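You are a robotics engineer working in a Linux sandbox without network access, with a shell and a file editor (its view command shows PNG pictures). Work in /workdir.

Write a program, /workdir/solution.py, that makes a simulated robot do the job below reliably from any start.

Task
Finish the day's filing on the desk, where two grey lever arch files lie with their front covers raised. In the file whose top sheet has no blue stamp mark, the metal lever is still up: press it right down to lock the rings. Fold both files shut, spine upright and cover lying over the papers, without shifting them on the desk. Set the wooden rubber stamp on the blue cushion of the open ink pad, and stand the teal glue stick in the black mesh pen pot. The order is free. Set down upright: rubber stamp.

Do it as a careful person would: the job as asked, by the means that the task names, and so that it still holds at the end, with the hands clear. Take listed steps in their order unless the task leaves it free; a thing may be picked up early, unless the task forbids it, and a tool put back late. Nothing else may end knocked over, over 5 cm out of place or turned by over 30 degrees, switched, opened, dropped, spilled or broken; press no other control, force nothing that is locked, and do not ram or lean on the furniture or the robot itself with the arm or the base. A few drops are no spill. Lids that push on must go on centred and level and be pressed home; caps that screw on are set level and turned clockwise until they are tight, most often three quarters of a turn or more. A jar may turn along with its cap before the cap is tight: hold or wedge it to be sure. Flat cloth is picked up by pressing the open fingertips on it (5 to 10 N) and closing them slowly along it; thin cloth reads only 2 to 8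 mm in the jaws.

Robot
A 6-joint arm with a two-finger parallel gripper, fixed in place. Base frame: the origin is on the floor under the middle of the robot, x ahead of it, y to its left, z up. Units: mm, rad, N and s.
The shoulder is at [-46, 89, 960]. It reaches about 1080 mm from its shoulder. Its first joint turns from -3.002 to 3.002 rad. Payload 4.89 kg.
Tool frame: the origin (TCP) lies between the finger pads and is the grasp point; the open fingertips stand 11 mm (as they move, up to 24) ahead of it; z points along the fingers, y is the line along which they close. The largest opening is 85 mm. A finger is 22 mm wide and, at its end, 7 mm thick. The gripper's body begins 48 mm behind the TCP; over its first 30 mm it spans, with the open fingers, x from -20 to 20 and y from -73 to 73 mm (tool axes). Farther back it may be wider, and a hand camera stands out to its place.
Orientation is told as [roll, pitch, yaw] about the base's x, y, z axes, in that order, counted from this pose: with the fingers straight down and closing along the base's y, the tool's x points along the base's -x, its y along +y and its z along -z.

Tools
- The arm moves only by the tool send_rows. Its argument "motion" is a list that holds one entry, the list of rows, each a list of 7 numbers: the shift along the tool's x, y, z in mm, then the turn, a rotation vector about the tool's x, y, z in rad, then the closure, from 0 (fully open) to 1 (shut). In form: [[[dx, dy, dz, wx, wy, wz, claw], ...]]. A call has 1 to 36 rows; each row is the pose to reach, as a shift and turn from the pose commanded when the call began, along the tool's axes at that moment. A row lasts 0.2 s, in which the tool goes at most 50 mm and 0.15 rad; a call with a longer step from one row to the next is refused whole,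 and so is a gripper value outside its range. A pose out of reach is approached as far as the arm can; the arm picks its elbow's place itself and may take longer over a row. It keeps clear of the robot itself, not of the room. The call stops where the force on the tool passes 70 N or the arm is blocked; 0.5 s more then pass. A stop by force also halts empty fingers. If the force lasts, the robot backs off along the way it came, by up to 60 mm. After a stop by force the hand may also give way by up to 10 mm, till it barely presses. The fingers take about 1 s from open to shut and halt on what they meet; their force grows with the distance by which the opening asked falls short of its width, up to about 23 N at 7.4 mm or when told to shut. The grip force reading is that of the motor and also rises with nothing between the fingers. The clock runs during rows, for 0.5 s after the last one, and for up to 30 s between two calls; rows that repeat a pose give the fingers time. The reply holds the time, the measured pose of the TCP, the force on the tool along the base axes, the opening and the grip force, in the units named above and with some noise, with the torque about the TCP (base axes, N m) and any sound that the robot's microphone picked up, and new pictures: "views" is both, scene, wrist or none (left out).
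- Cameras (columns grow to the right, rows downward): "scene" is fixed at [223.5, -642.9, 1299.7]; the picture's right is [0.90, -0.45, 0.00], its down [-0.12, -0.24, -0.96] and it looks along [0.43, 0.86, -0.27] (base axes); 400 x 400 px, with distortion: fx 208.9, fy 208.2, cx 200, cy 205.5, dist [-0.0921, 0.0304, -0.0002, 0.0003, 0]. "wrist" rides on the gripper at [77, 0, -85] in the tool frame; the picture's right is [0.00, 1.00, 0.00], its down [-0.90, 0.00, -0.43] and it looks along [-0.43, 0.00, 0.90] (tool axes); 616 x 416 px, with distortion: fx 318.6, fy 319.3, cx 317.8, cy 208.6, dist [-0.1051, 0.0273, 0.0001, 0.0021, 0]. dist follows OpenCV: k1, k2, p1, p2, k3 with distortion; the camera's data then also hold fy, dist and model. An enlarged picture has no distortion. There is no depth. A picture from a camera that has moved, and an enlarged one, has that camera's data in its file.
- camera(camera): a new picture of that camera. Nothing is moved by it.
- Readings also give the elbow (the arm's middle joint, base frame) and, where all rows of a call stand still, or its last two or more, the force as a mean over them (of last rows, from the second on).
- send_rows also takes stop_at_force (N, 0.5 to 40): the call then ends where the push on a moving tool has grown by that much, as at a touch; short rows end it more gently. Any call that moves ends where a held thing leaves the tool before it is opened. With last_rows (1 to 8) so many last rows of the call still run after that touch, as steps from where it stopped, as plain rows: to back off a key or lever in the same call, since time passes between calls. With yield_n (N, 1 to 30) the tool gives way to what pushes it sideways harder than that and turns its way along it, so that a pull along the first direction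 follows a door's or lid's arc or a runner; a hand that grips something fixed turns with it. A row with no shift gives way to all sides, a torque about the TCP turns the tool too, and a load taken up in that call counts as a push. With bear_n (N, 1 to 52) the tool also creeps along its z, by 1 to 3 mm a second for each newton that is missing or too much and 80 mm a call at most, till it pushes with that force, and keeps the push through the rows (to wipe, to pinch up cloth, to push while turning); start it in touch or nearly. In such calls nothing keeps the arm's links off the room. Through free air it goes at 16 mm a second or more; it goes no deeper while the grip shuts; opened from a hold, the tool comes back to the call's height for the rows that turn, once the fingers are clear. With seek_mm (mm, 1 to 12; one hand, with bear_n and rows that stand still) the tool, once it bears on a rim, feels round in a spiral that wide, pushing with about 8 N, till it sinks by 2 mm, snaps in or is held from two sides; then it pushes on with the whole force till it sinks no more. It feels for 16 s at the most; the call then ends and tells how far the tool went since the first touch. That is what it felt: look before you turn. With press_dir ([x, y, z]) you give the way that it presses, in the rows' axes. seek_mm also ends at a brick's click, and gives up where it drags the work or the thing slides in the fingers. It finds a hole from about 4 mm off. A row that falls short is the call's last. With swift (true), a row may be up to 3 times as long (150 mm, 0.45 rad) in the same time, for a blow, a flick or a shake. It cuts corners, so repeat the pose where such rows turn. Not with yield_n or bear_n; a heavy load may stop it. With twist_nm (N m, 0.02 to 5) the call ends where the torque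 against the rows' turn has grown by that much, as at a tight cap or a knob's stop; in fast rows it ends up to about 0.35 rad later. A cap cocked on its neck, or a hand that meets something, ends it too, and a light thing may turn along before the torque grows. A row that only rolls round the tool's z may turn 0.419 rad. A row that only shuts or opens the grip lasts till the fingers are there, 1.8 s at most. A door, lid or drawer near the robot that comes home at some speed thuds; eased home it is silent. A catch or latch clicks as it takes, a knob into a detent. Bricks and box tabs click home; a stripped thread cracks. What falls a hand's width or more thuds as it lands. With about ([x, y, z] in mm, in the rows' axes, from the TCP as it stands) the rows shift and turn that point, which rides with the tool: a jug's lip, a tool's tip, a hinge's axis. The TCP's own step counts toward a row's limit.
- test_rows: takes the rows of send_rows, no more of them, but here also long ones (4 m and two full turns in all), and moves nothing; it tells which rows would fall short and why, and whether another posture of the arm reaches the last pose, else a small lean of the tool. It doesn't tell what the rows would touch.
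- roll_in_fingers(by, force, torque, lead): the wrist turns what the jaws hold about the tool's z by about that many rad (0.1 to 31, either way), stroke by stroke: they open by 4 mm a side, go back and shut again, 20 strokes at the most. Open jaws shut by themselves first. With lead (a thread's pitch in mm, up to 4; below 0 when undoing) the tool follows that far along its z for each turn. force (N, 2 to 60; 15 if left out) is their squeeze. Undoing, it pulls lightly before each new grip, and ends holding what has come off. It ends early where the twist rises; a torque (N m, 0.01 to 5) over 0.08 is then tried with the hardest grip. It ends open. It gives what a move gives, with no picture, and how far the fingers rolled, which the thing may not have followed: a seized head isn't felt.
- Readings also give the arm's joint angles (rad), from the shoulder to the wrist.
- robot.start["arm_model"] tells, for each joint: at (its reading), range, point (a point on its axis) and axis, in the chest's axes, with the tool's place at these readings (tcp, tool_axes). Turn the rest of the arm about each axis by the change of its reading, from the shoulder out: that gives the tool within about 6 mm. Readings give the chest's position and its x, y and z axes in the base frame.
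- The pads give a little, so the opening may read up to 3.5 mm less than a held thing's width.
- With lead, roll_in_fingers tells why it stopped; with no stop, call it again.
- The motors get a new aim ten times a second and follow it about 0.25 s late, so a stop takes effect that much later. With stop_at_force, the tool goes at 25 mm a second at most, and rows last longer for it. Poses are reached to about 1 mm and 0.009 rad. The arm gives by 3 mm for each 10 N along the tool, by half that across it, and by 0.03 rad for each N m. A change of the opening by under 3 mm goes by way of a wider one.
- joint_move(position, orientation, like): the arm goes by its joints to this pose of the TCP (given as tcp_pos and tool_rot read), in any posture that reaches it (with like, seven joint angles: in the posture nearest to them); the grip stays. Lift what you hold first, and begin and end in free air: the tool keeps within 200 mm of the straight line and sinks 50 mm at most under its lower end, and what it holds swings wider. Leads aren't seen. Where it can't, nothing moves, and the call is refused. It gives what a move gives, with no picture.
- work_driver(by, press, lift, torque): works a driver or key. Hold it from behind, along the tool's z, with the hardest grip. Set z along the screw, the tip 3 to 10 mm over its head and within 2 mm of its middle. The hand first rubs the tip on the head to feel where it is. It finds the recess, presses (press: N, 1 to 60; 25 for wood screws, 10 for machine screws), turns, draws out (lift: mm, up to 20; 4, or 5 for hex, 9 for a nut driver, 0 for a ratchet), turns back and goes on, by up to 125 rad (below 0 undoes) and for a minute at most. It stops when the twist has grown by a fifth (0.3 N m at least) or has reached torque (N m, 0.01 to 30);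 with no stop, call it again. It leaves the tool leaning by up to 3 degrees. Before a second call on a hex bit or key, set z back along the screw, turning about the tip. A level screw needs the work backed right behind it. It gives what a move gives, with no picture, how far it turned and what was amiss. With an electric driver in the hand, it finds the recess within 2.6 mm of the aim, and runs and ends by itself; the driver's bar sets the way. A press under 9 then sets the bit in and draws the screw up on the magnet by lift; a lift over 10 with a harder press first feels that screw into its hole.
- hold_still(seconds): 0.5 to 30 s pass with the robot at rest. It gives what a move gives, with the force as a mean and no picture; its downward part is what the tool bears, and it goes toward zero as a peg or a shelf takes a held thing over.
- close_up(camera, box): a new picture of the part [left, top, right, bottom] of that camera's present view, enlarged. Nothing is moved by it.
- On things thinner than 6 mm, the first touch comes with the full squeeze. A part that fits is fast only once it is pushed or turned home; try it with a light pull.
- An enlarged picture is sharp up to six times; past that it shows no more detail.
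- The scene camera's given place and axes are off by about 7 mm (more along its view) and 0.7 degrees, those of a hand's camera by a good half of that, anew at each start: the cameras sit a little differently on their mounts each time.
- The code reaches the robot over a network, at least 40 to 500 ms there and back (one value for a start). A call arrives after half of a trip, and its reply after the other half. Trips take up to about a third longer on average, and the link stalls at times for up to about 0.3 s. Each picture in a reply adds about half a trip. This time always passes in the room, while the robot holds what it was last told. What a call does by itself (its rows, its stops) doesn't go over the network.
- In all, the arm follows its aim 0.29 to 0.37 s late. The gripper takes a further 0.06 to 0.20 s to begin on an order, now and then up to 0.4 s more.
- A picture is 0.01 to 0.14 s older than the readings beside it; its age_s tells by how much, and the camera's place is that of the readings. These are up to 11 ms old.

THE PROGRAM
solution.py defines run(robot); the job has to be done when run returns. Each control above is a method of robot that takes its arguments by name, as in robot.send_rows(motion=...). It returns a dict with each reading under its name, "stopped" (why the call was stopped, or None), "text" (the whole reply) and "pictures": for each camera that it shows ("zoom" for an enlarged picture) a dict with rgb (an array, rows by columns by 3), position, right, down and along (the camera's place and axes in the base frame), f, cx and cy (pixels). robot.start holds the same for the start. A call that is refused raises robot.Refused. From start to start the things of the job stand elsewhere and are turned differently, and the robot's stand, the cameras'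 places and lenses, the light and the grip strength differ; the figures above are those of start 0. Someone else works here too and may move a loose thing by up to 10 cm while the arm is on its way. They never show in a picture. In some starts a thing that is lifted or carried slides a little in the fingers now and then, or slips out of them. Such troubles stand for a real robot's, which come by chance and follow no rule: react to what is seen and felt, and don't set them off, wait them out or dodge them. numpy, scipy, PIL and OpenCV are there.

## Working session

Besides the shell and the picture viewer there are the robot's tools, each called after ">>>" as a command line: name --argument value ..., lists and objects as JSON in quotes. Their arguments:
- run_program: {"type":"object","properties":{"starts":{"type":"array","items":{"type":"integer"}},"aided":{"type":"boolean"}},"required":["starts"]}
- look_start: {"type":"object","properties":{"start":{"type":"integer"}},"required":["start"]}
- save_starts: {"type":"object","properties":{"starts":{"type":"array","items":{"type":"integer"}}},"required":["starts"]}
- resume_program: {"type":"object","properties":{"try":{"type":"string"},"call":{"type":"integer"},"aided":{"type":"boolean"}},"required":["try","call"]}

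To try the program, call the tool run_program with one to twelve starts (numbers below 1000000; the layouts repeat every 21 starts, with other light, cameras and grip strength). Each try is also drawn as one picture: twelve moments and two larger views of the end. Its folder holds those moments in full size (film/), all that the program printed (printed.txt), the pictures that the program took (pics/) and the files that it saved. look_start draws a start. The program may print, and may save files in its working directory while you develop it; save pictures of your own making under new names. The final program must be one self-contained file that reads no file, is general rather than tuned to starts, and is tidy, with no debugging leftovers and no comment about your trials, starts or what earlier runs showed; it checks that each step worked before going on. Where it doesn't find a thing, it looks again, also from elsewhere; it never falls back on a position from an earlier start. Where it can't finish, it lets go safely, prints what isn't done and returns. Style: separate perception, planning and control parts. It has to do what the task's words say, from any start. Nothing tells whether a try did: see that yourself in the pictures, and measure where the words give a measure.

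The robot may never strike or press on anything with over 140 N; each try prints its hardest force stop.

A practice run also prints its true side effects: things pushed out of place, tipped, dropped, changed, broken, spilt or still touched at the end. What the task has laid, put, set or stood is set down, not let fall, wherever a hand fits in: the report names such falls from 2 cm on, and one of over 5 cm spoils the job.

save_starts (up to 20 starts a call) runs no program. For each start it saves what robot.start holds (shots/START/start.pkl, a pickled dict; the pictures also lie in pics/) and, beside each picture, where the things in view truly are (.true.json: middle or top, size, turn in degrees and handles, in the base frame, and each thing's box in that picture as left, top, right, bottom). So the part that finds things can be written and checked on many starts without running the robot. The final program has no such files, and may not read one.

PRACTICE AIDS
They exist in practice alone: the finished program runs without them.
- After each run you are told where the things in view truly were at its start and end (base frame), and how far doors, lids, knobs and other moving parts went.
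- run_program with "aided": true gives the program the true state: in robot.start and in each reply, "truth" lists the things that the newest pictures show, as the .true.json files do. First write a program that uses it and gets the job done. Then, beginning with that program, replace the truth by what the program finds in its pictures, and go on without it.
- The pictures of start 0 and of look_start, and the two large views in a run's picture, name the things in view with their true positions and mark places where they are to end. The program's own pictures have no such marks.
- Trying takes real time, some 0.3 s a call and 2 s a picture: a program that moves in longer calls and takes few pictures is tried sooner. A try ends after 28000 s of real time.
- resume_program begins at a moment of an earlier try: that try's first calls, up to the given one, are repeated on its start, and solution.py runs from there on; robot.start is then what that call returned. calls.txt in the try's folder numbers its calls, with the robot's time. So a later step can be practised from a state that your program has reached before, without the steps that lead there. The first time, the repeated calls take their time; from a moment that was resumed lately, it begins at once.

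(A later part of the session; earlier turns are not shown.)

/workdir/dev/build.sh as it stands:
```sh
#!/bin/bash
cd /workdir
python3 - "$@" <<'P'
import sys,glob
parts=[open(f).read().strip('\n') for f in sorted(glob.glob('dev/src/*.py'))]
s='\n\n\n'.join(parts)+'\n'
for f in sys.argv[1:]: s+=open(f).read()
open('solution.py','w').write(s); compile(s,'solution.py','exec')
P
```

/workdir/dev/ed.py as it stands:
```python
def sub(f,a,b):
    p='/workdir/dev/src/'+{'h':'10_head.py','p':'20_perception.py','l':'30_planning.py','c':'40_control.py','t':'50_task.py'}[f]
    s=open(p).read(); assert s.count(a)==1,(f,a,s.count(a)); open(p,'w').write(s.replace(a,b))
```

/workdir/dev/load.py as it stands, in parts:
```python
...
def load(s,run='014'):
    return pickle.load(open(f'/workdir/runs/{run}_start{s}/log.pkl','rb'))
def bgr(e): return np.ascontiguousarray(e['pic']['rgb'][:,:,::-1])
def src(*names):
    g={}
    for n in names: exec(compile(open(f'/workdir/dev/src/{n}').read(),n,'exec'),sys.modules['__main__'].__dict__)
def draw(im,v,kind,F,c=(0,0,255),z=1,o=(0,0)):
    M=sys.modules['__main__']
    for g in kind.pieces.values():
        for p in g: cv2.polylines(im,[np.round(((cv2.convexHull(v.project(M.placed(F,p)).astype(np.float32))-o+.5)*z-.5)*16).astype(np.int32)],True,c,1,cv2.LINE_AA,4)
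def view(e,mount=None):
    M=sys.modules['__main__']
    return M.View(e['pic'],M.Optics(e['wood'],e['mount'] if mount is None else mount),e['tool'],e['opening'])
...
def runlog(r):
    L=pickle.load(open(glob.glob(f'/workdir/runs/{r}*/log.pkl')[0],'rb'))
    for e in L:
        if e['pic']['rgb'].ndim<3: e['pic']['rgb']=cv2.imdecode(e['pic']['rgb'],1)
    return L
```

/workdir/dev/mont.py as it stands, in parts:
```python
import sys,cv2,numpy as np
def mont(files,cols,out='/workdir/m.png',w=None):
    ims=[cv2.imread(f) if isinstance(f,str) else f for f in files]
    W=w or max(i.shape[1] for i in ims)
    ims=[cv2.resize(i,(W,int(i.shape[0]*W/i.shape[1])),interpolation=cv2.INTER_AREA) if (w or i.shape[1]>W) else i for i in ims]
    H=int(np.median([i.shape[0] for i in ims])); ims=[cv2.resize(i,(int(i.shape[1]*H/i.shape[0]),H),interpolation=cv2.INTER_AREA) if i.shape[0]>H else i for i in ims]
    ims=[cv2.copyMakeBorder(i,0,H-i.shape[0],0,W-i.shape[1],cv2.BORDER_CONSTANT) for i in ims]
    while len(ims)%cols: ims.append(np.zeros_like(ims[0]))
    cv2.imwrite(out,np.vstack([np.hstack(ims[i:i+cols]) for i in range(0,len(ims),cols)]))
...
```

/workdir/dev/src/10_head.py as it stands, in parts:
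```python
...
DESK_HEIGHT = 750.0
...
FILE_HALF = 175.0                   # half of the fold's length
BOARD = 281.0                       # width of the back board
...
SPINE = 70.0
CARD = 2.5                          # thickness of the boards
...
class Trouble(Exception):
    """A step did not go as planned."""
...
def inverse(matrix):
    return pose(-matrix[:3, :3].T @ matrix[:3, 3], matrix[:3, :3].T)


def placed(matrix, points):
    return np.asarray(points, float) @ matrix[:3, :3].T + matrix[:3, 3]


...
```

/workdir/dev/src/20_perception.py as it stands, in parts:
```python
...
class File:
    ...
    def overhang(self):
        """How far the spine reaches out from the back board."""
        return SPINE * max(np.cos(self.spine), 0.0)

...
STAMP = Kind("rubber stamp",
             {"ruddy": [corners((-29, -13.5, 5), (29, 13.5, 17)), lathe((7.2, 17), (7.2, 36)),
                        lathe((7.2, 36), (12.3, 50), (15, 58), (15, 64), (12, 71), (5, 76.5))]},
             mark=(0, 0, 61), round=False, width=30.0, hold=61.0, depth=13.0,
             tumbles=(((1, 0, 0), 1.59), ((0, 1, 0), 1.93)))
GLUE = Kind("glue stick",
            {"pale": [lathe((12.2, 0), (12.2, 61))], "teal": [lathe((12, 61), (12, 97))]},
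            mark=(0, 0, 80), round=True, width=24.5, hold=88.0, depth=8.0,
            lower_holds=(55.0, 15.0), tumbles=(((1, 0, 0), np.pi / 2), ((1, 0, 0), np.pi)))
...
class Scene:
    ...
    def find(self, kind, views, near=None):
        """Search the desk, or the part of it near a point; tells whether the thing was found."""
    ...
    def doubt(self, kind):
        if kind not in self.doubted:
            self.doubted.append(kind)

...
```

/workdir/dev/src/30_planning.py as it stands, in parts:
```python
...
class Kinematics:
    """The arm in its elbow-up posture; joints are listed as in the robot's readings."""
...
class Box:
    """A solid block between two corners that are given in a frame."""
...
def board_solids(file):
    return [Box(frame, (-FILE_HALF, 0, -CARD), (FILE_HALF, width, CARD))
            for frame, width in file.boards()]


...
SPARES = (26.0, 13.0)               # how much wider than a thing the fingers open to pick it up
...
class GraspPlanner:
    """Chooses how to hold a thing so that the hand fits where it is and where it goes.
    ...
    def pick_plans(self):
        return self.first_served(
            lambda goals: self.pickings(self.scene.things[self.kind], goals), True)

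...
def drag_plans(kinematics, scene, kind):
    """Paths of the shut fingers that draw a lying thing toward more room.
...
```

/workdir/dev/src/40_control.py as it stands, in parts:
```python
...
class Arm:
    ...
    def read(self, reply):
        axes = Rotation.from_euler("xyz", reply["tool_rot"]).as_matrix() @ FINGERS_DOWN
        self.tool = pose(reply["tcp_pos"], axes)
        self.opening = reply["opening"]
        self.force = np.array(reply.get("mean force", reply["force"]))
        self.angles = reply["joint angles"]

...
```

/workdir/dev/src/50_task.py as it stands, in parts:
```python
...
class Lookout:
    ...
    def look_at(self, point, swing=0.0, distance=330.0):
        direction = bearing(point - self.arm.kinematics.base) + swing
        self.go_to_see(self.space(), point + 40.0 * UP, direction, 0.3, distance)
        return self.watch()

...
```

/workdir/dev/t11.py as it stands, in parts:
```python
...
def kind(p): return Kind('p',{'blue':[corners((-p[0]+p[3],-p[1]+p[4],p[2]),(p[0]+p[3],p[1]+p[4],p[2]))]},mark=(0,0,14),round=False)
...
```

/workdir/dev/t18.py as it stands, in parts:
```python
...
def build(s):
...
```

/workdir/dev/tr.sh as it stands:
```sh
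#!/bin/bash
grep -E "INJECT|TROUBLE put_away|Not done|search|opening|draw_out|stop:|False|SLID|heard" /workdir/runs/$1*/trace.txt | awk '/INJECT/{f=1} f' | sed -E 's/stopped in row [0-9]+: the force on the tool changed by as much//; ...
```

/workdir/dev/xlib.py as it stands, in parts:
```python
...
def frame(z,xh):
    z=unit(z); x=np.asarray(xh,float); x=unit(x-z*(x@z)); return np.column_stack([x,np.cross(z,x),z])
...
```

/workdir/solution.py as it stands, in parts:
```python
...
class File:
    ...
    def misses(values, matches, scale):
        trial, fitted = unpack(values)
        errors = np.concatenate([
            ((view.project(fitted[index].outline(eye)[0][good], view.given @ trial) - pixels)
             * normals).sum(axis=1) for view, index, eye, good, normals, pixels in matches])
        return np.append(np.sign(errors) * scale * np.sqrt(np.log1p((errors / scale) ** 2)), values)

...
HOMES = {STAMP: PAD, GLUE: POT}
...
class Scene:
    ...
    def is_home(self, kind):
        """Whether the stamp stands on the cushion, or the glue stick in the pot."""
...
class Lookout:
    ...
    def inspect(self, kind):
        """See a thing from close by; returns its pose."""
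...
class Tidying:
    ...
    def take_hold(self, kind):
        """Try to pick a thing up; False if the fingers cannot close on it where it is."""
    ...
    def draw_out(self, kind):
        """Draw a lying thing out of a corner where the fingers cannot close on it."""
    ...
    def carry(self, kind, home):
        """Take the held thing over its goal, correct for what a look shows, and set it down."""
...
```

View /workdir/runs/025_start53/film.png

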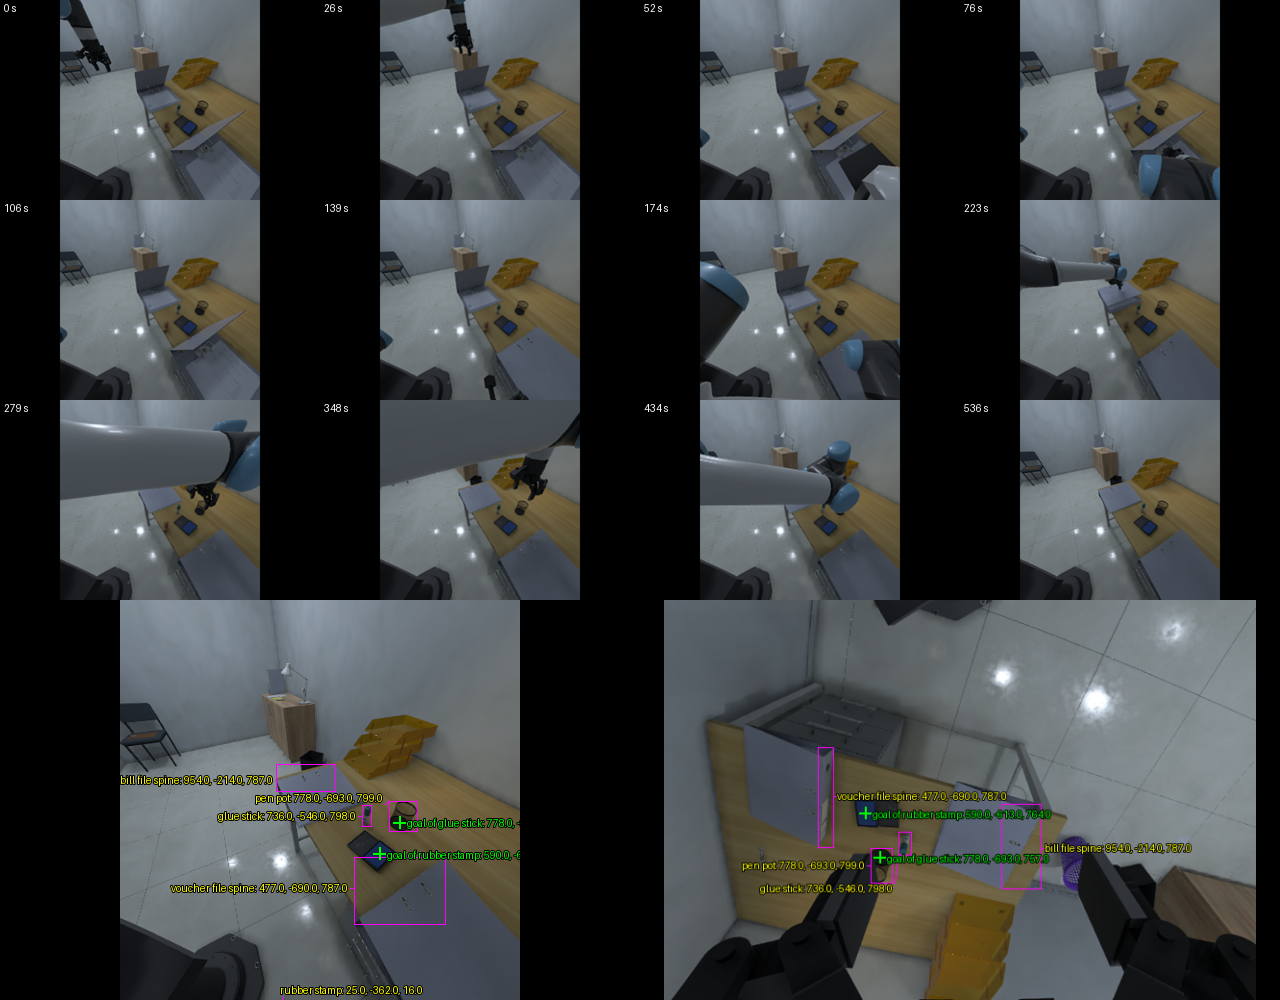

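```bash
cd /workdir/dev; ./tr.sh 025_start57 | grep -v False | cut -c1-110 | sed -n '1,60p'
```

```text
[160] INJECT drop st [ 691.34 -677.42 805.27]
[173] search st q0.95 s2.0 [ 768.7 -677.1 766.2] y169 t91 true [776.0, -635.0, 768.0] y166.0 t96
[181] draw_out st
[187] stop: [ 778.1 -613.8 805.5] [0.2, 0.6, -0.2]
[199] search st q0.96 s2.0 [ 780.5 -680.5 766.2] y172 t91 true [785.0, -639.0, 767.0] y170.0 t95
[207] draw_out st
[213] stop: [ 786.3 -617.5 805.5] [-0.3, 0.3, 1.8]
[225] search st q0.98 s2.0 [ 794.1 -685. 766.2] y179 t91 true [794.0, -644.0, 766.0] y179.0 t89
[233] draw_out st
[239] stop: [ 790.7 -620.9 803.6] [0.7, 0.5, 0.1]
[251] search st q0.98 s2.0 [ 801.3 -681.5 766.2] y-180 t91 true [800.0, -641.0, 766.0] y-180.0 t89
[259] draw_out st
[265] stop: [ 795.3 -615.9 804. ] [-0.1, -0.8, 0.2]
[277] search st q0.97 s2.0 [ 808.5 -678.7 766.2] y-175 t91 true [804.0, -638.0, 766.0] y-174.0 t89
[285] draw_out st
[291] stop: [ 799.1 -615.2 803.4] [0.0, 0.5, 0.7]
[303] search st q0.98 s2.0 [ 816.2 -673. 766.2] y-174 t91 true [811.0, -632.0, 766.0] y-174.0 t89
[311] draw_out st
[317] stop: [ 806. -608.7 803.9] [-0.1, 0.0, 0.9]
[329] search st q0.98 s2.0 [ 819.4 -672.6 766.2] y-171 t91 true [812.0, -632.0, 766.0] y-171.0 t89
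[337] draw_out st
[343] stop: [ 804.7 -608.4 804.1] [0.4, -0.6, 1.5]
[355] search st q0.98 s2.0 [ 827.4 -668.5 766.2] y-171 t91 true [820.0, -628.0, 766.0] y-170.0 t89
[363] draw_out st
[369] stop: [ 813.2 -605.3 803.5] [0.5, -0.3, 1.2]
[381] search st q0.97 s1.9 [ 835.5 -666.1 766.2] y-167 t91 true [825.0, -626.0, 766.0] y-167.0 t89
[389] draw_out st
[394] stop: [ 820.4 -603.4 806.9] [-1.3, 0.0, 0.0]
[405] search st q0.98 s2.0 [ 834.1 -666. 766.2] y-168 t91 true [824.0, -626.0, 766.0] y-168.0 t89
[413] draw_out st
[419] stop: [ 817.1 -602.4 803.9] [-0.2, 0.6, 0.0]
[431] search st q0.98 s1.9 [ 840.9 -663.4 766.2] y-165 t91 true [830.0, -624.0, 766.0] y-165.0 t89
[439] draw_out st
[444] stop: [ 823.9 -602.1 806.5] [0.6, 0.3, 0.7]
[455] search st q0.98 s1.9 [ 839.5 -662.4 766.2] y-166 t91 true [829.0, -623.0, 765.0] y-166.0 t89
[463] draw_out st
[468] stop: [ 822.5 -600.9 806.8] [0.5, -0.4, 0.7]
[479] search st q0.98 s2.0 [ 837.9 -662.5 766.2] y-167 t91 true [828.0, -623.0, 766.0] y-167.0 t89
[487] draw_out st
[492] stop: [ 821.9 -601.3 806.6] [-0.1, -0.8, 0.7]
[503] search st q0.98 s2.0 [ 836.2 -662.7 766.2] y-168 t91 true [827.0, -623.0, 766.0] y-168.0 t89
[511] draw_out st
[516] stop: [ 819.9 -600.1 806.3] [-0.6, -0.1, 0.6]
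[527] search st q0.98 s2.0 [ 834.3 -661.8 766.2] y-169 t91 true [826.0, -622.0, 766.0] y-168.0 t89
[535] draw_out st
[541] stop: [ 819. -597.4 804.1] [0.3, 0.6, 0.9]
[543] TROUBLE the st does not stay in its place
[554] search st q0.97 s1.9 [ 841.5 -660.6 766.2] y-163 t91 true [829.0, -622.0, 766.0] y-164.0 t89
[562] draw_out st
[567] stop: [ 822.7 -600.3 806.5] [0.2, 1.1, 0.3]
[578] search st q0.98 s1.9 [ 840. -660.7 766.2] y-164 t91 true [828.0, -621.0, 766.0] y-165.0 t89
[586] draw_out st
[591] stop: [ 822. -600.9 806.3] [-0.5, 0.5, -0.1]
[602] search st q0.98 s1.9 [ 837.9 -660. 766.2] y-165 t91 true [827.0, -620.0, 766.0] y-166.0 t89
[610] draw_out st
[616] stop: [ 819.2 -597.2 803.8] [-0.1, -0.7, 1.0]
[628] search st q0.98 s1.9 [ 846. -658.7 766.2] y-163 t91 true [833.0, -620.0, 766.0] y-163.0 t89
[636] draw_out st
[641] stop: [ 825.7 -597.7 806.7] [-0.3, 0.6, -0.5]
[652] search st q0.97 s1.9 [ 844.3 -658.3 766.2] y-164 t91 true [832.0, -619.0, 766.0] y-164.0 t89
```

```bash
cd /workdir/dev; ./tr.sh 025_start58 | grep -v False | cut -c1-110 | sed -n '1,22p'; python3 - <<'E'
import pickle,numpy as np
from load import *
src('10_head.py','20_perception.py','30_planning.py')
for s in (15,5,0): print(s,Kinematics(pickle.load(open(f'/workdir/shots/{s}/start.pkl','rb'))).base)
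E
```

```text
[160] INJECT drop st [614.59 52.4 799.3 ]
[172] search st q0.97 s1.2 [598. 43.4 750. ] y13 t0 true [598.0, 43.0, 789.0] y13.0 t0
[189] opening 30.5 tilt 0.0
[194] INJECT drop st [680. -11.03 818.56]
[206] search st q0.95 s1.2 [692.6 -8.3 764. ] y7 t0 true [694.0, -9.0, 804.0] y7.0 t2
[218] search ink pad q0.90 s0.7 [726.1 -20.4 750. ] y-177 t0 true [726.0, -20.0, 764.0] y3.0 tNone
[235] opening 31.2 tilt 0.0
[244] stop: [726.5 -19.3 834.9] [0.6, 0.0, 0.1]
[272] opening 24.3 tilt 0.0
[277] INJECT drop gl [700.91 -77.51 797.48]
[289] search gl q0.80 s0.7 [ 511.7 -203.2 762.2] y174 t90 true [533.0, -150.0, 762.0] y33.0 t90
[307] TROUBLE the gl is not between the fingers
[318] search gl q1.41 s1.0 [ 439.3 -119.7 771. ] y64 t92 true [537.0, -168.0, 762.0] y63.0 t90
[336] TROUBLE the gl is not between the fingers
[346] search gl q1.21 s1.0 [ 581.5 -189.8 762.2] y-117 t90 true [537.0, -168.0, 762.0] y63.0 t90
[354] draw_out gl
[370] search gl q1.28 s1.0 [ 591.6 -192.8 762.2] y-162 t90 true [576.0, -146.0, 762.0] y18.0 t90
[387] opening 24.8 tilt 45.0
[392] INJECT drop gl [ 748.1 -157.9 847.79]
[404] search gl q1.22 s1.0 [704. -99.9 776.2] y-160 t90 true [687.0, -55.0, 778.0] y-160.0 t90
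[416] search st q0.92 s1.2 [726.2 -7.7 764. ] y166 t0 true [726.0, -9.0, 803.0] y-14.0 t0
[433] opening 24.7 tilt 0.0
15 [ 59.8   0.  960. ]
5 [ 60.1   0.  959.9]
0 [5.990e+01 1.000e-01 9.599e+02]
```

```bash
cd /workdir/dev; cat t19.py | head -20; python3 - <<'E'
from load import *
src('10_head.py','20_perception.py')
ims=[]
for r,cs in (('025_start57',(173,181)),('025_start58',(285,289,293,318))):
    L=runlog(r)
    for c in cs:
        e=min(L,key=lambda e:abs(e['call']-c)); im=bgr(e); v=view(e)
        k=STAMP if '57' in r else GLUE
        if k.name in e['things']: draw(im,v,k,e['things'][k.name])
        cv2.putText(im,f"{r[-2:]} {e['call']}",(5,20),0,.6,(255,255,255),2); ims.append(im)
cv2.imwrite('/workdir/m.png',np.vstack([np.hstack(ims[i:i+2]) for i in (0,2,4)]))
E
```

```text
from load import *
src('10_head.py','20_perception.py')
K={k.name:k for k in (STAMP,GLUE,PAD,POT)}
ims=[]
for a in sys.argv[1:]:
    r,kn,calls=a.split(':'); k=STAMP if kn=='s' else GLUE; L=runlog(r)
    for c in map(int,calls.split(',')):
        e=min(L,key=lambda e:abs(e['call']-c)); v=view(e); t=e['truth'][k.name]; P=np.array(t['centre'],float); c=v.project(P)
        R=int(np.clip(319*85/np.linalg.norm(P-v.camera[:3,3]),50,200)); o=np.clip(np.round(c-R).astype(int),0,[616-2*R,416-2*R]); z=150/R
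        im=cv2.resize(cv2.convertScaleAbs(bgr(e)[o[1]:o[1]+2*R,o[0]:o[0]+2*R],alpha=1.4),(300,300),interpolation=cv2.INTER_CUBIC)
        if k.name in e['things']: draw(im,v,k,e['things'][k.name],z=z,o=o)
        cv2.putText(im,f"{r[-2:]}/{e['call']}",(3,15),0,.5,(255,255,255),1); ims.append(im)
mont(ims,5)
```

View /workdir/m.png

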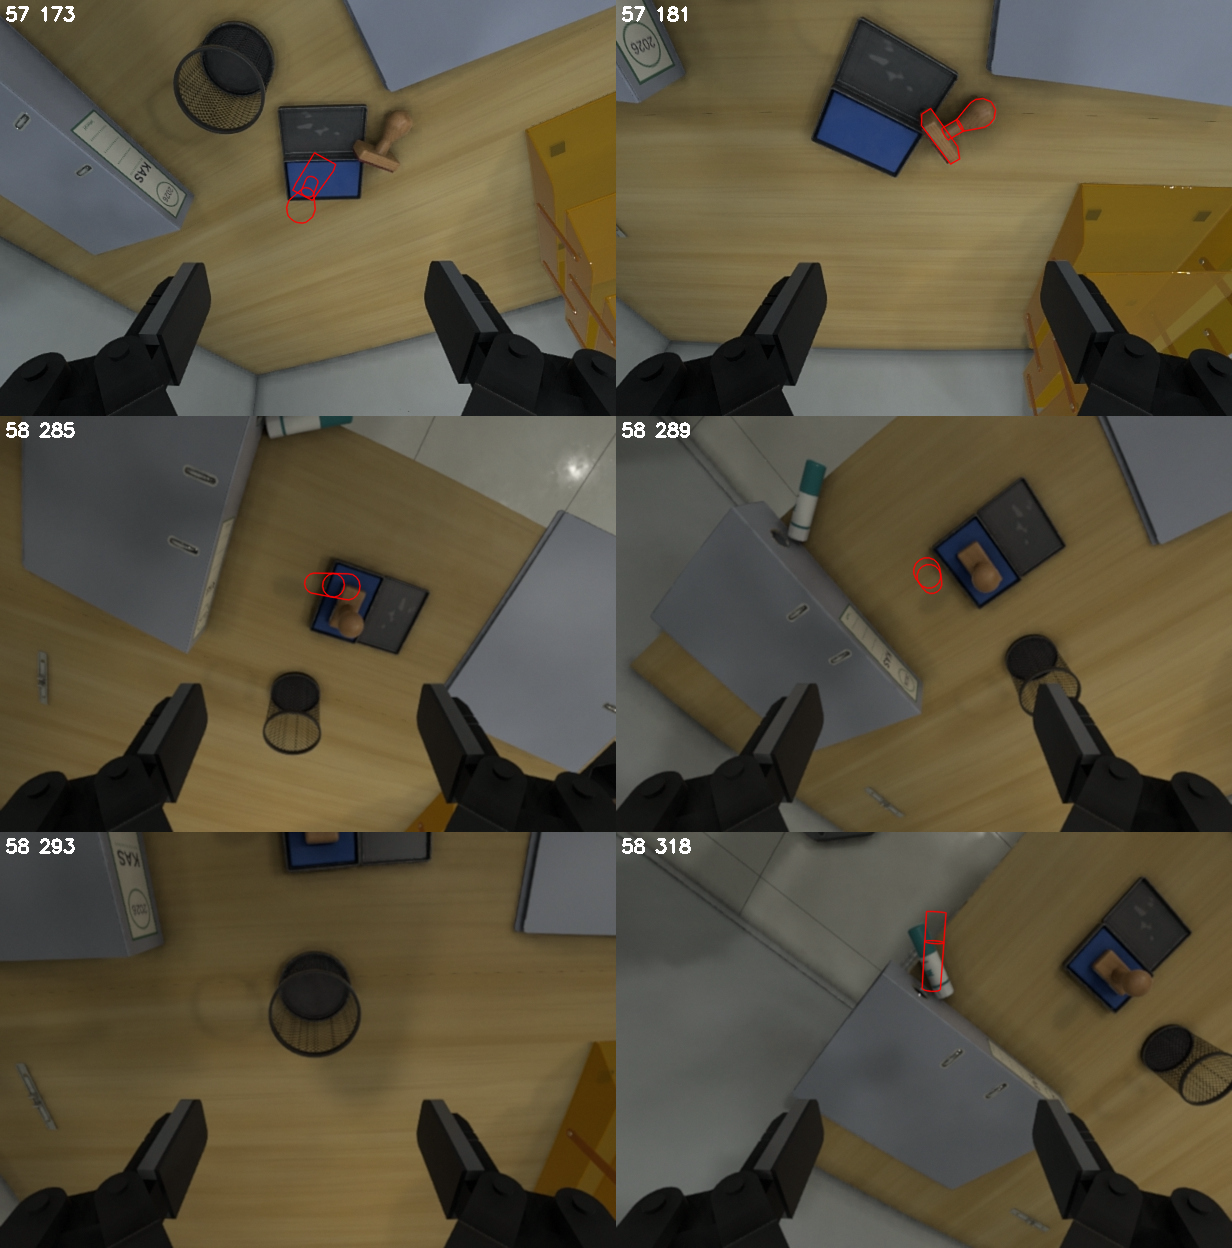

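```bash
cd /workdir/dev; cat > t24.py <<'E'
from t18 import *
import __main__
K,sc=build(15); L=runlog('025_start57')
for c in (181,259,363,652):
    e=min(L,key=lambda e:abs(e['call']-c)); sc.things[STAMP]=e['things']['rubber stamp']
    out=[]
    for spare in SPARES:
        P=GraspPlanner(K,sc,STAMP,spare).pick_plans(); out.append((len(P),P[0][1][:3,2].round(2) if P else None))
    D=next(drag_plans(K,sc,STAMP),None)
    print(c,out,None if D is None else (D[2]-D[1])[:3,3].round())
E
python3 t24.py; python3 - <<'E'
from ed import sub
sub('l','''    if not file.raised:
        return [Box(file.frame, (-FILE_HALF, -BOARD, 0), (FILE_HALF, 0, 0.7 * SPINE)),
                Box(file.frame, (-FILE_HALF, -BOARD * (0.5 if file.spine > 1.5 else 1.0), 0),
                    (FILE_HALF, file.overhang(), SPINE + CARD))]
    return [Box(file.frame, (-90, -70, 0), (60, 0, 115)), *board_solids(file)]
''','''    """An open file's boards and rings; a folded one as a block, or as steps once it is shut."""
    if file.raised:
        return [Box(file.frame, (-90, -70, 0), (60, 0, 115)), *board_solids(file)]
    slope = 0.19 if file.spine > 1.5 else 0.0
    return [Box(file.frame, (-FILE_HALF, -start - BOARD / 4, 0),
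                (FILE_HALF, file.overhang(), SPINE + CARD - slope * start))
            for start in np.arange(4) * BOARD / 4]
''')
E
python3 t24.py
```

```text
Traceback (most recent call last):
  File "/workdir/dev/t24.py", line 3, in <module>
    K,sc=build(15); L=runlog('025_start57')
         ~~~~~^^^^
  File "/workdir/dev/t18.py", line 7, in build
    st=pickle.load(open(f'/workdir/shots/{s}/start.pkl','rb')); K=Kinematics(st); t=truth_scene(s)
                                                                  ^^^^^^^^^^
NameError: name 'Kinematics' is not defined
Traceback (most recent call last):
  File "/workdir/dev/t24.py", line 3, in <module>
    K,sc=build(15); L=runlog('025_start57')
         ~~~~~^^^^
  File "/workdir/dev/t18.py", line 7, in build
    st=pickle.load(open(f'/workdir/shots/{s}/start.pkl','rb')); K=Kinematics(st); t=truth_scene(s)
                                                                  ^^^^^^^^^^
NameError: name 'Kinematics' is not defined
```

```bash
cd /workdir/dev; python3 - <<'E'
s=open('t24.py').read().replace("from t18 import *\nimport __main__\n","exec(open('t18.py').read().split(\"if __name__\")[0])\n")
open('t24.py','w').write(s)
E
python3 t24.py
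```

```text
181 [(0, None), (0, None)] [18.  0.  0.]
259 [(2, array([ 0.01, -0.62, -0.78])), (3, array([ 0.01, -0.72, -0.7 ]))] [ 9. 16.  0.]
363 [(0, None), (0, None)] [-95.   0.   0.]
652 [(0, None), (0, None)] [-18.   0.   0.]
```

```bash
cd /workdir/dev; python3 - <<'E'
from ed import sub
sub('l','''            - ((reach - 620.0) / 30.0) ** 2)''','''            - ((reach - 620.0) / 30.0) ** 2 - 2.5 * np.maximum(reach - 870.0, 0.0))''')
# places: within reach and not under the trays
sub('p','''        for file in self.files:
            x, y, _ = placed(inverse(file.frame), points).T
''','''        for low, high in self.desk.trays:
            local = placed(inverse(self.desk.frame), points)[:, :2]
            points = points[np.any((local < low) | (local > high), axis=1)]
        for file in self.files:
            x, y, _ = placed(inverse(file.frame), points).T
''')
sub('t','''        for kind in list(scene.doubted):
            near = np.append(scene.things[kind][:2, 3], DESK_HEIGHT)
            pair = [self.look_at(near, swing, 400.0) for swing in (0.5, -0.5)]
            if not scene.find(kind, pair, near):
                del scene.things[kind]
            scene.doubted.remove(kind)
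''','''        for kind in list(scene.doubted):
            near = np.append(scene.things[kind][:2, 3], DESK_HEIGHT)
            pair = self.views_of([(near, swing, 400.0) for swing in (0.5, -0.5)])
            if len(pair) < 2 or not scene.find(kind, pair, near):
                del scene.things[kind]
            scene.doubted.remove(kind)
''')
sub('t','''            views.append(self.look_at(middle + scene.desk.frame[:3, :2] @ [ahead, aside],
                                      swing, 560.0))
''','''            views += self.views_of([(middle + scene.desk.frame[:3, :2] @ [ahead, aside],
                                     swing, 560.0)])
''')
sub('t','''    def find_things(self):
''','''    def views_of(self, viewpoints):
        """Views from those of the viewpoints that the arm can get to."""
        views = []
        for viewpoint in viewpoints:
            with contextlib.suppress(NoWay):
                views.append(self.look_at(*viewpoint))
        return views

    def find_things(self):
''')
sub('h','''class Slipped(Trouble):''','''class NoWay(Trouble):
    """The arm cannot get where it is wanted."""


class Slipped(Trouble):''')
sub('c','''raise Trouble("no clear way was found")''','''raise NoWay("no clear way was found")''')
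sub('t','''            self.look_at(self.scene.things[kind][:3, 3], swing)
            if not self.scene.doubted:
''','''            if not self.views_of([(self.scene.things[kind][:3, 3], swing)]):
                self.scene.doubt(kind)
            if not self.scene.doubted:
''')
E
python3 t24.py; grep -n "places(" src/*.py
```

```text
181 [(0, None), (0, None)] [-16.   9.   0.]
259 [(2, array([ 0.01, -0.62, -0.78])), (3, array([ 0.01, -0.72, -0.7 ]))] [-9. 16.  0.]
363 [(0, None), (0, None)] [-16.   9.   0.]
652 [(0, None), (0, None)] [-16.   9.   0.]
src/20_perception.py:547:    def places(self, kind):
src/20_perception.py:575:        places = self.places(kind)
src/30_planning.py:418:        kind, places = self.kind, self.scene.places(PAD)[::7]
```

```bash
cd /workdir/dev; python3 - <<'E'
from ed import sub
sub('p','''        for low, high in self.desk.trays:
''','''        points = points[np.linalg.norm(points[:, :2], axis=1) < FARTHEST]
        for low, high in self.desk.trays:
''')
sub('p','''SURE = 0.25
''','''SURE = 0.25                         # the least quality of a sighting that is believed
FARTHEST = 1200.0                   # from the robot's middle; nothing farther off can be handled
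''')
sub('t','''        for _ in range(15):
''','''        for _ in range(8):
''')
sub('t','''{home.name}", 8,''','''{home.name}", 6,''')
E
cd ..; dev/build.sh; awk 'length>100{print FILENAME": "FNR}' solution.py; python3 -m pyflakes solution.py 2>/dev/null; (python3 dev/t18.py 0 2 & python3 dev/t18.py 1 2; wait) 2>&1 | cut -c1-250
```

```text
solution.py: 1632
solution.py: 1695
13 glue stick ddddddX [457.46 707.96 762.2 ] [0.68 0.73 0.  ] 812.0
glue:FH=3 glue:H=8 glue:UH=6 glue:dddH=1 glue:ddddddX=1 glue:ddrUH=1 rubb:FH=3 rubb:H=13 rubb:dFH=1 rubb:ddFH=2 rubb:ddH=1
2.0760991700490314 7.2211973667144775
glue:FH=7 glue:H=8 glue:UH=1 glue:ddddFH=1 glue:ddddrFH=1 glue:rFH=1 glue:rUH=1 rubb:FH=6 rubb:H=10 rubb:dFH=1 rubb:ddH=1 rubb:dddddFH=1 rubb:ddrH=1
2.0408584112074317 7.198252439498901
```

```bash
cd /workdir/dev; python3 - <<'E'
from ed import sub
sub('t','''"""Shut a file: lower the cover, draw the spine upright, press the eyelets over the rings."""''','''"""Shut a file: lower the cover, draw the spine up, press the eyelets over the rings."""''')
sub('t','''        for _ in range(8):
            try:
                if self.lookout.load is not None:
                    self.carry(kind, home=self.misses[kind] < 2)
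                elif not self.sees_at_home(kind):
                    if not self.take_hold(kind):
                        self.draw_out(kind)
                elif kind not in self.fallen or self.misses[kind] > 1 or not self.take_hold(kind):
                    return
            except Trouble as trouble:
                self.misses[kind] = 0 if isinstance(trouble, Slipped) else self.misses[kind] + 1
                raise
        raise Trouble(f"the {kind.name} does not stay in its place")

    def sees_at_home(self, kind):
        self.lookout.inspect(HOMES[kind])
        self.lookout.inspect(kind)
        return HOMES[kind] in self.lookout.scene.things and self.lookout.scene.is_home(kind)
''','''        try:
            if any(self.advance(kind) for _ in range(8)):
                return
        except Trouble as trouble:
            self.misses[kind] = 0 if isinstance(trouble, Slipped) else self.misses[kind] + 1
            raise
        raise Trouble(f"the {kind.name} did not get to its place")

    def advance(self, kind):
        """Do what a thing needs next; tells whether it needs nothing more.

        One that has fallen into its place is lifted and set down anew, if the fingers fit.
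        """
        lookout, scene = self.lookout, self.lookout.scene
        if lookout.load is not None:
            self.carry(kind, home=self.misses[kind] < 2)
            return False
        lookout.inspect(HOMES[kind])
        lookout.inspect(kind)
        if HOMES[kind] in scene.things and scene.is_home(kind):
            return not (kind in self.fallen and self.misses[kind] < 2 and self.take_hold(kind))
        if not self.take_hold(kind):
            self.draw_out(kind)
        return False
''')
E
cd ..; dev/build.sh; awk 'length>100{print FILENAME": "FNR}' solution.py; dev/build.sh dev/dbg.py
```

```text
solution.py: 1695
```

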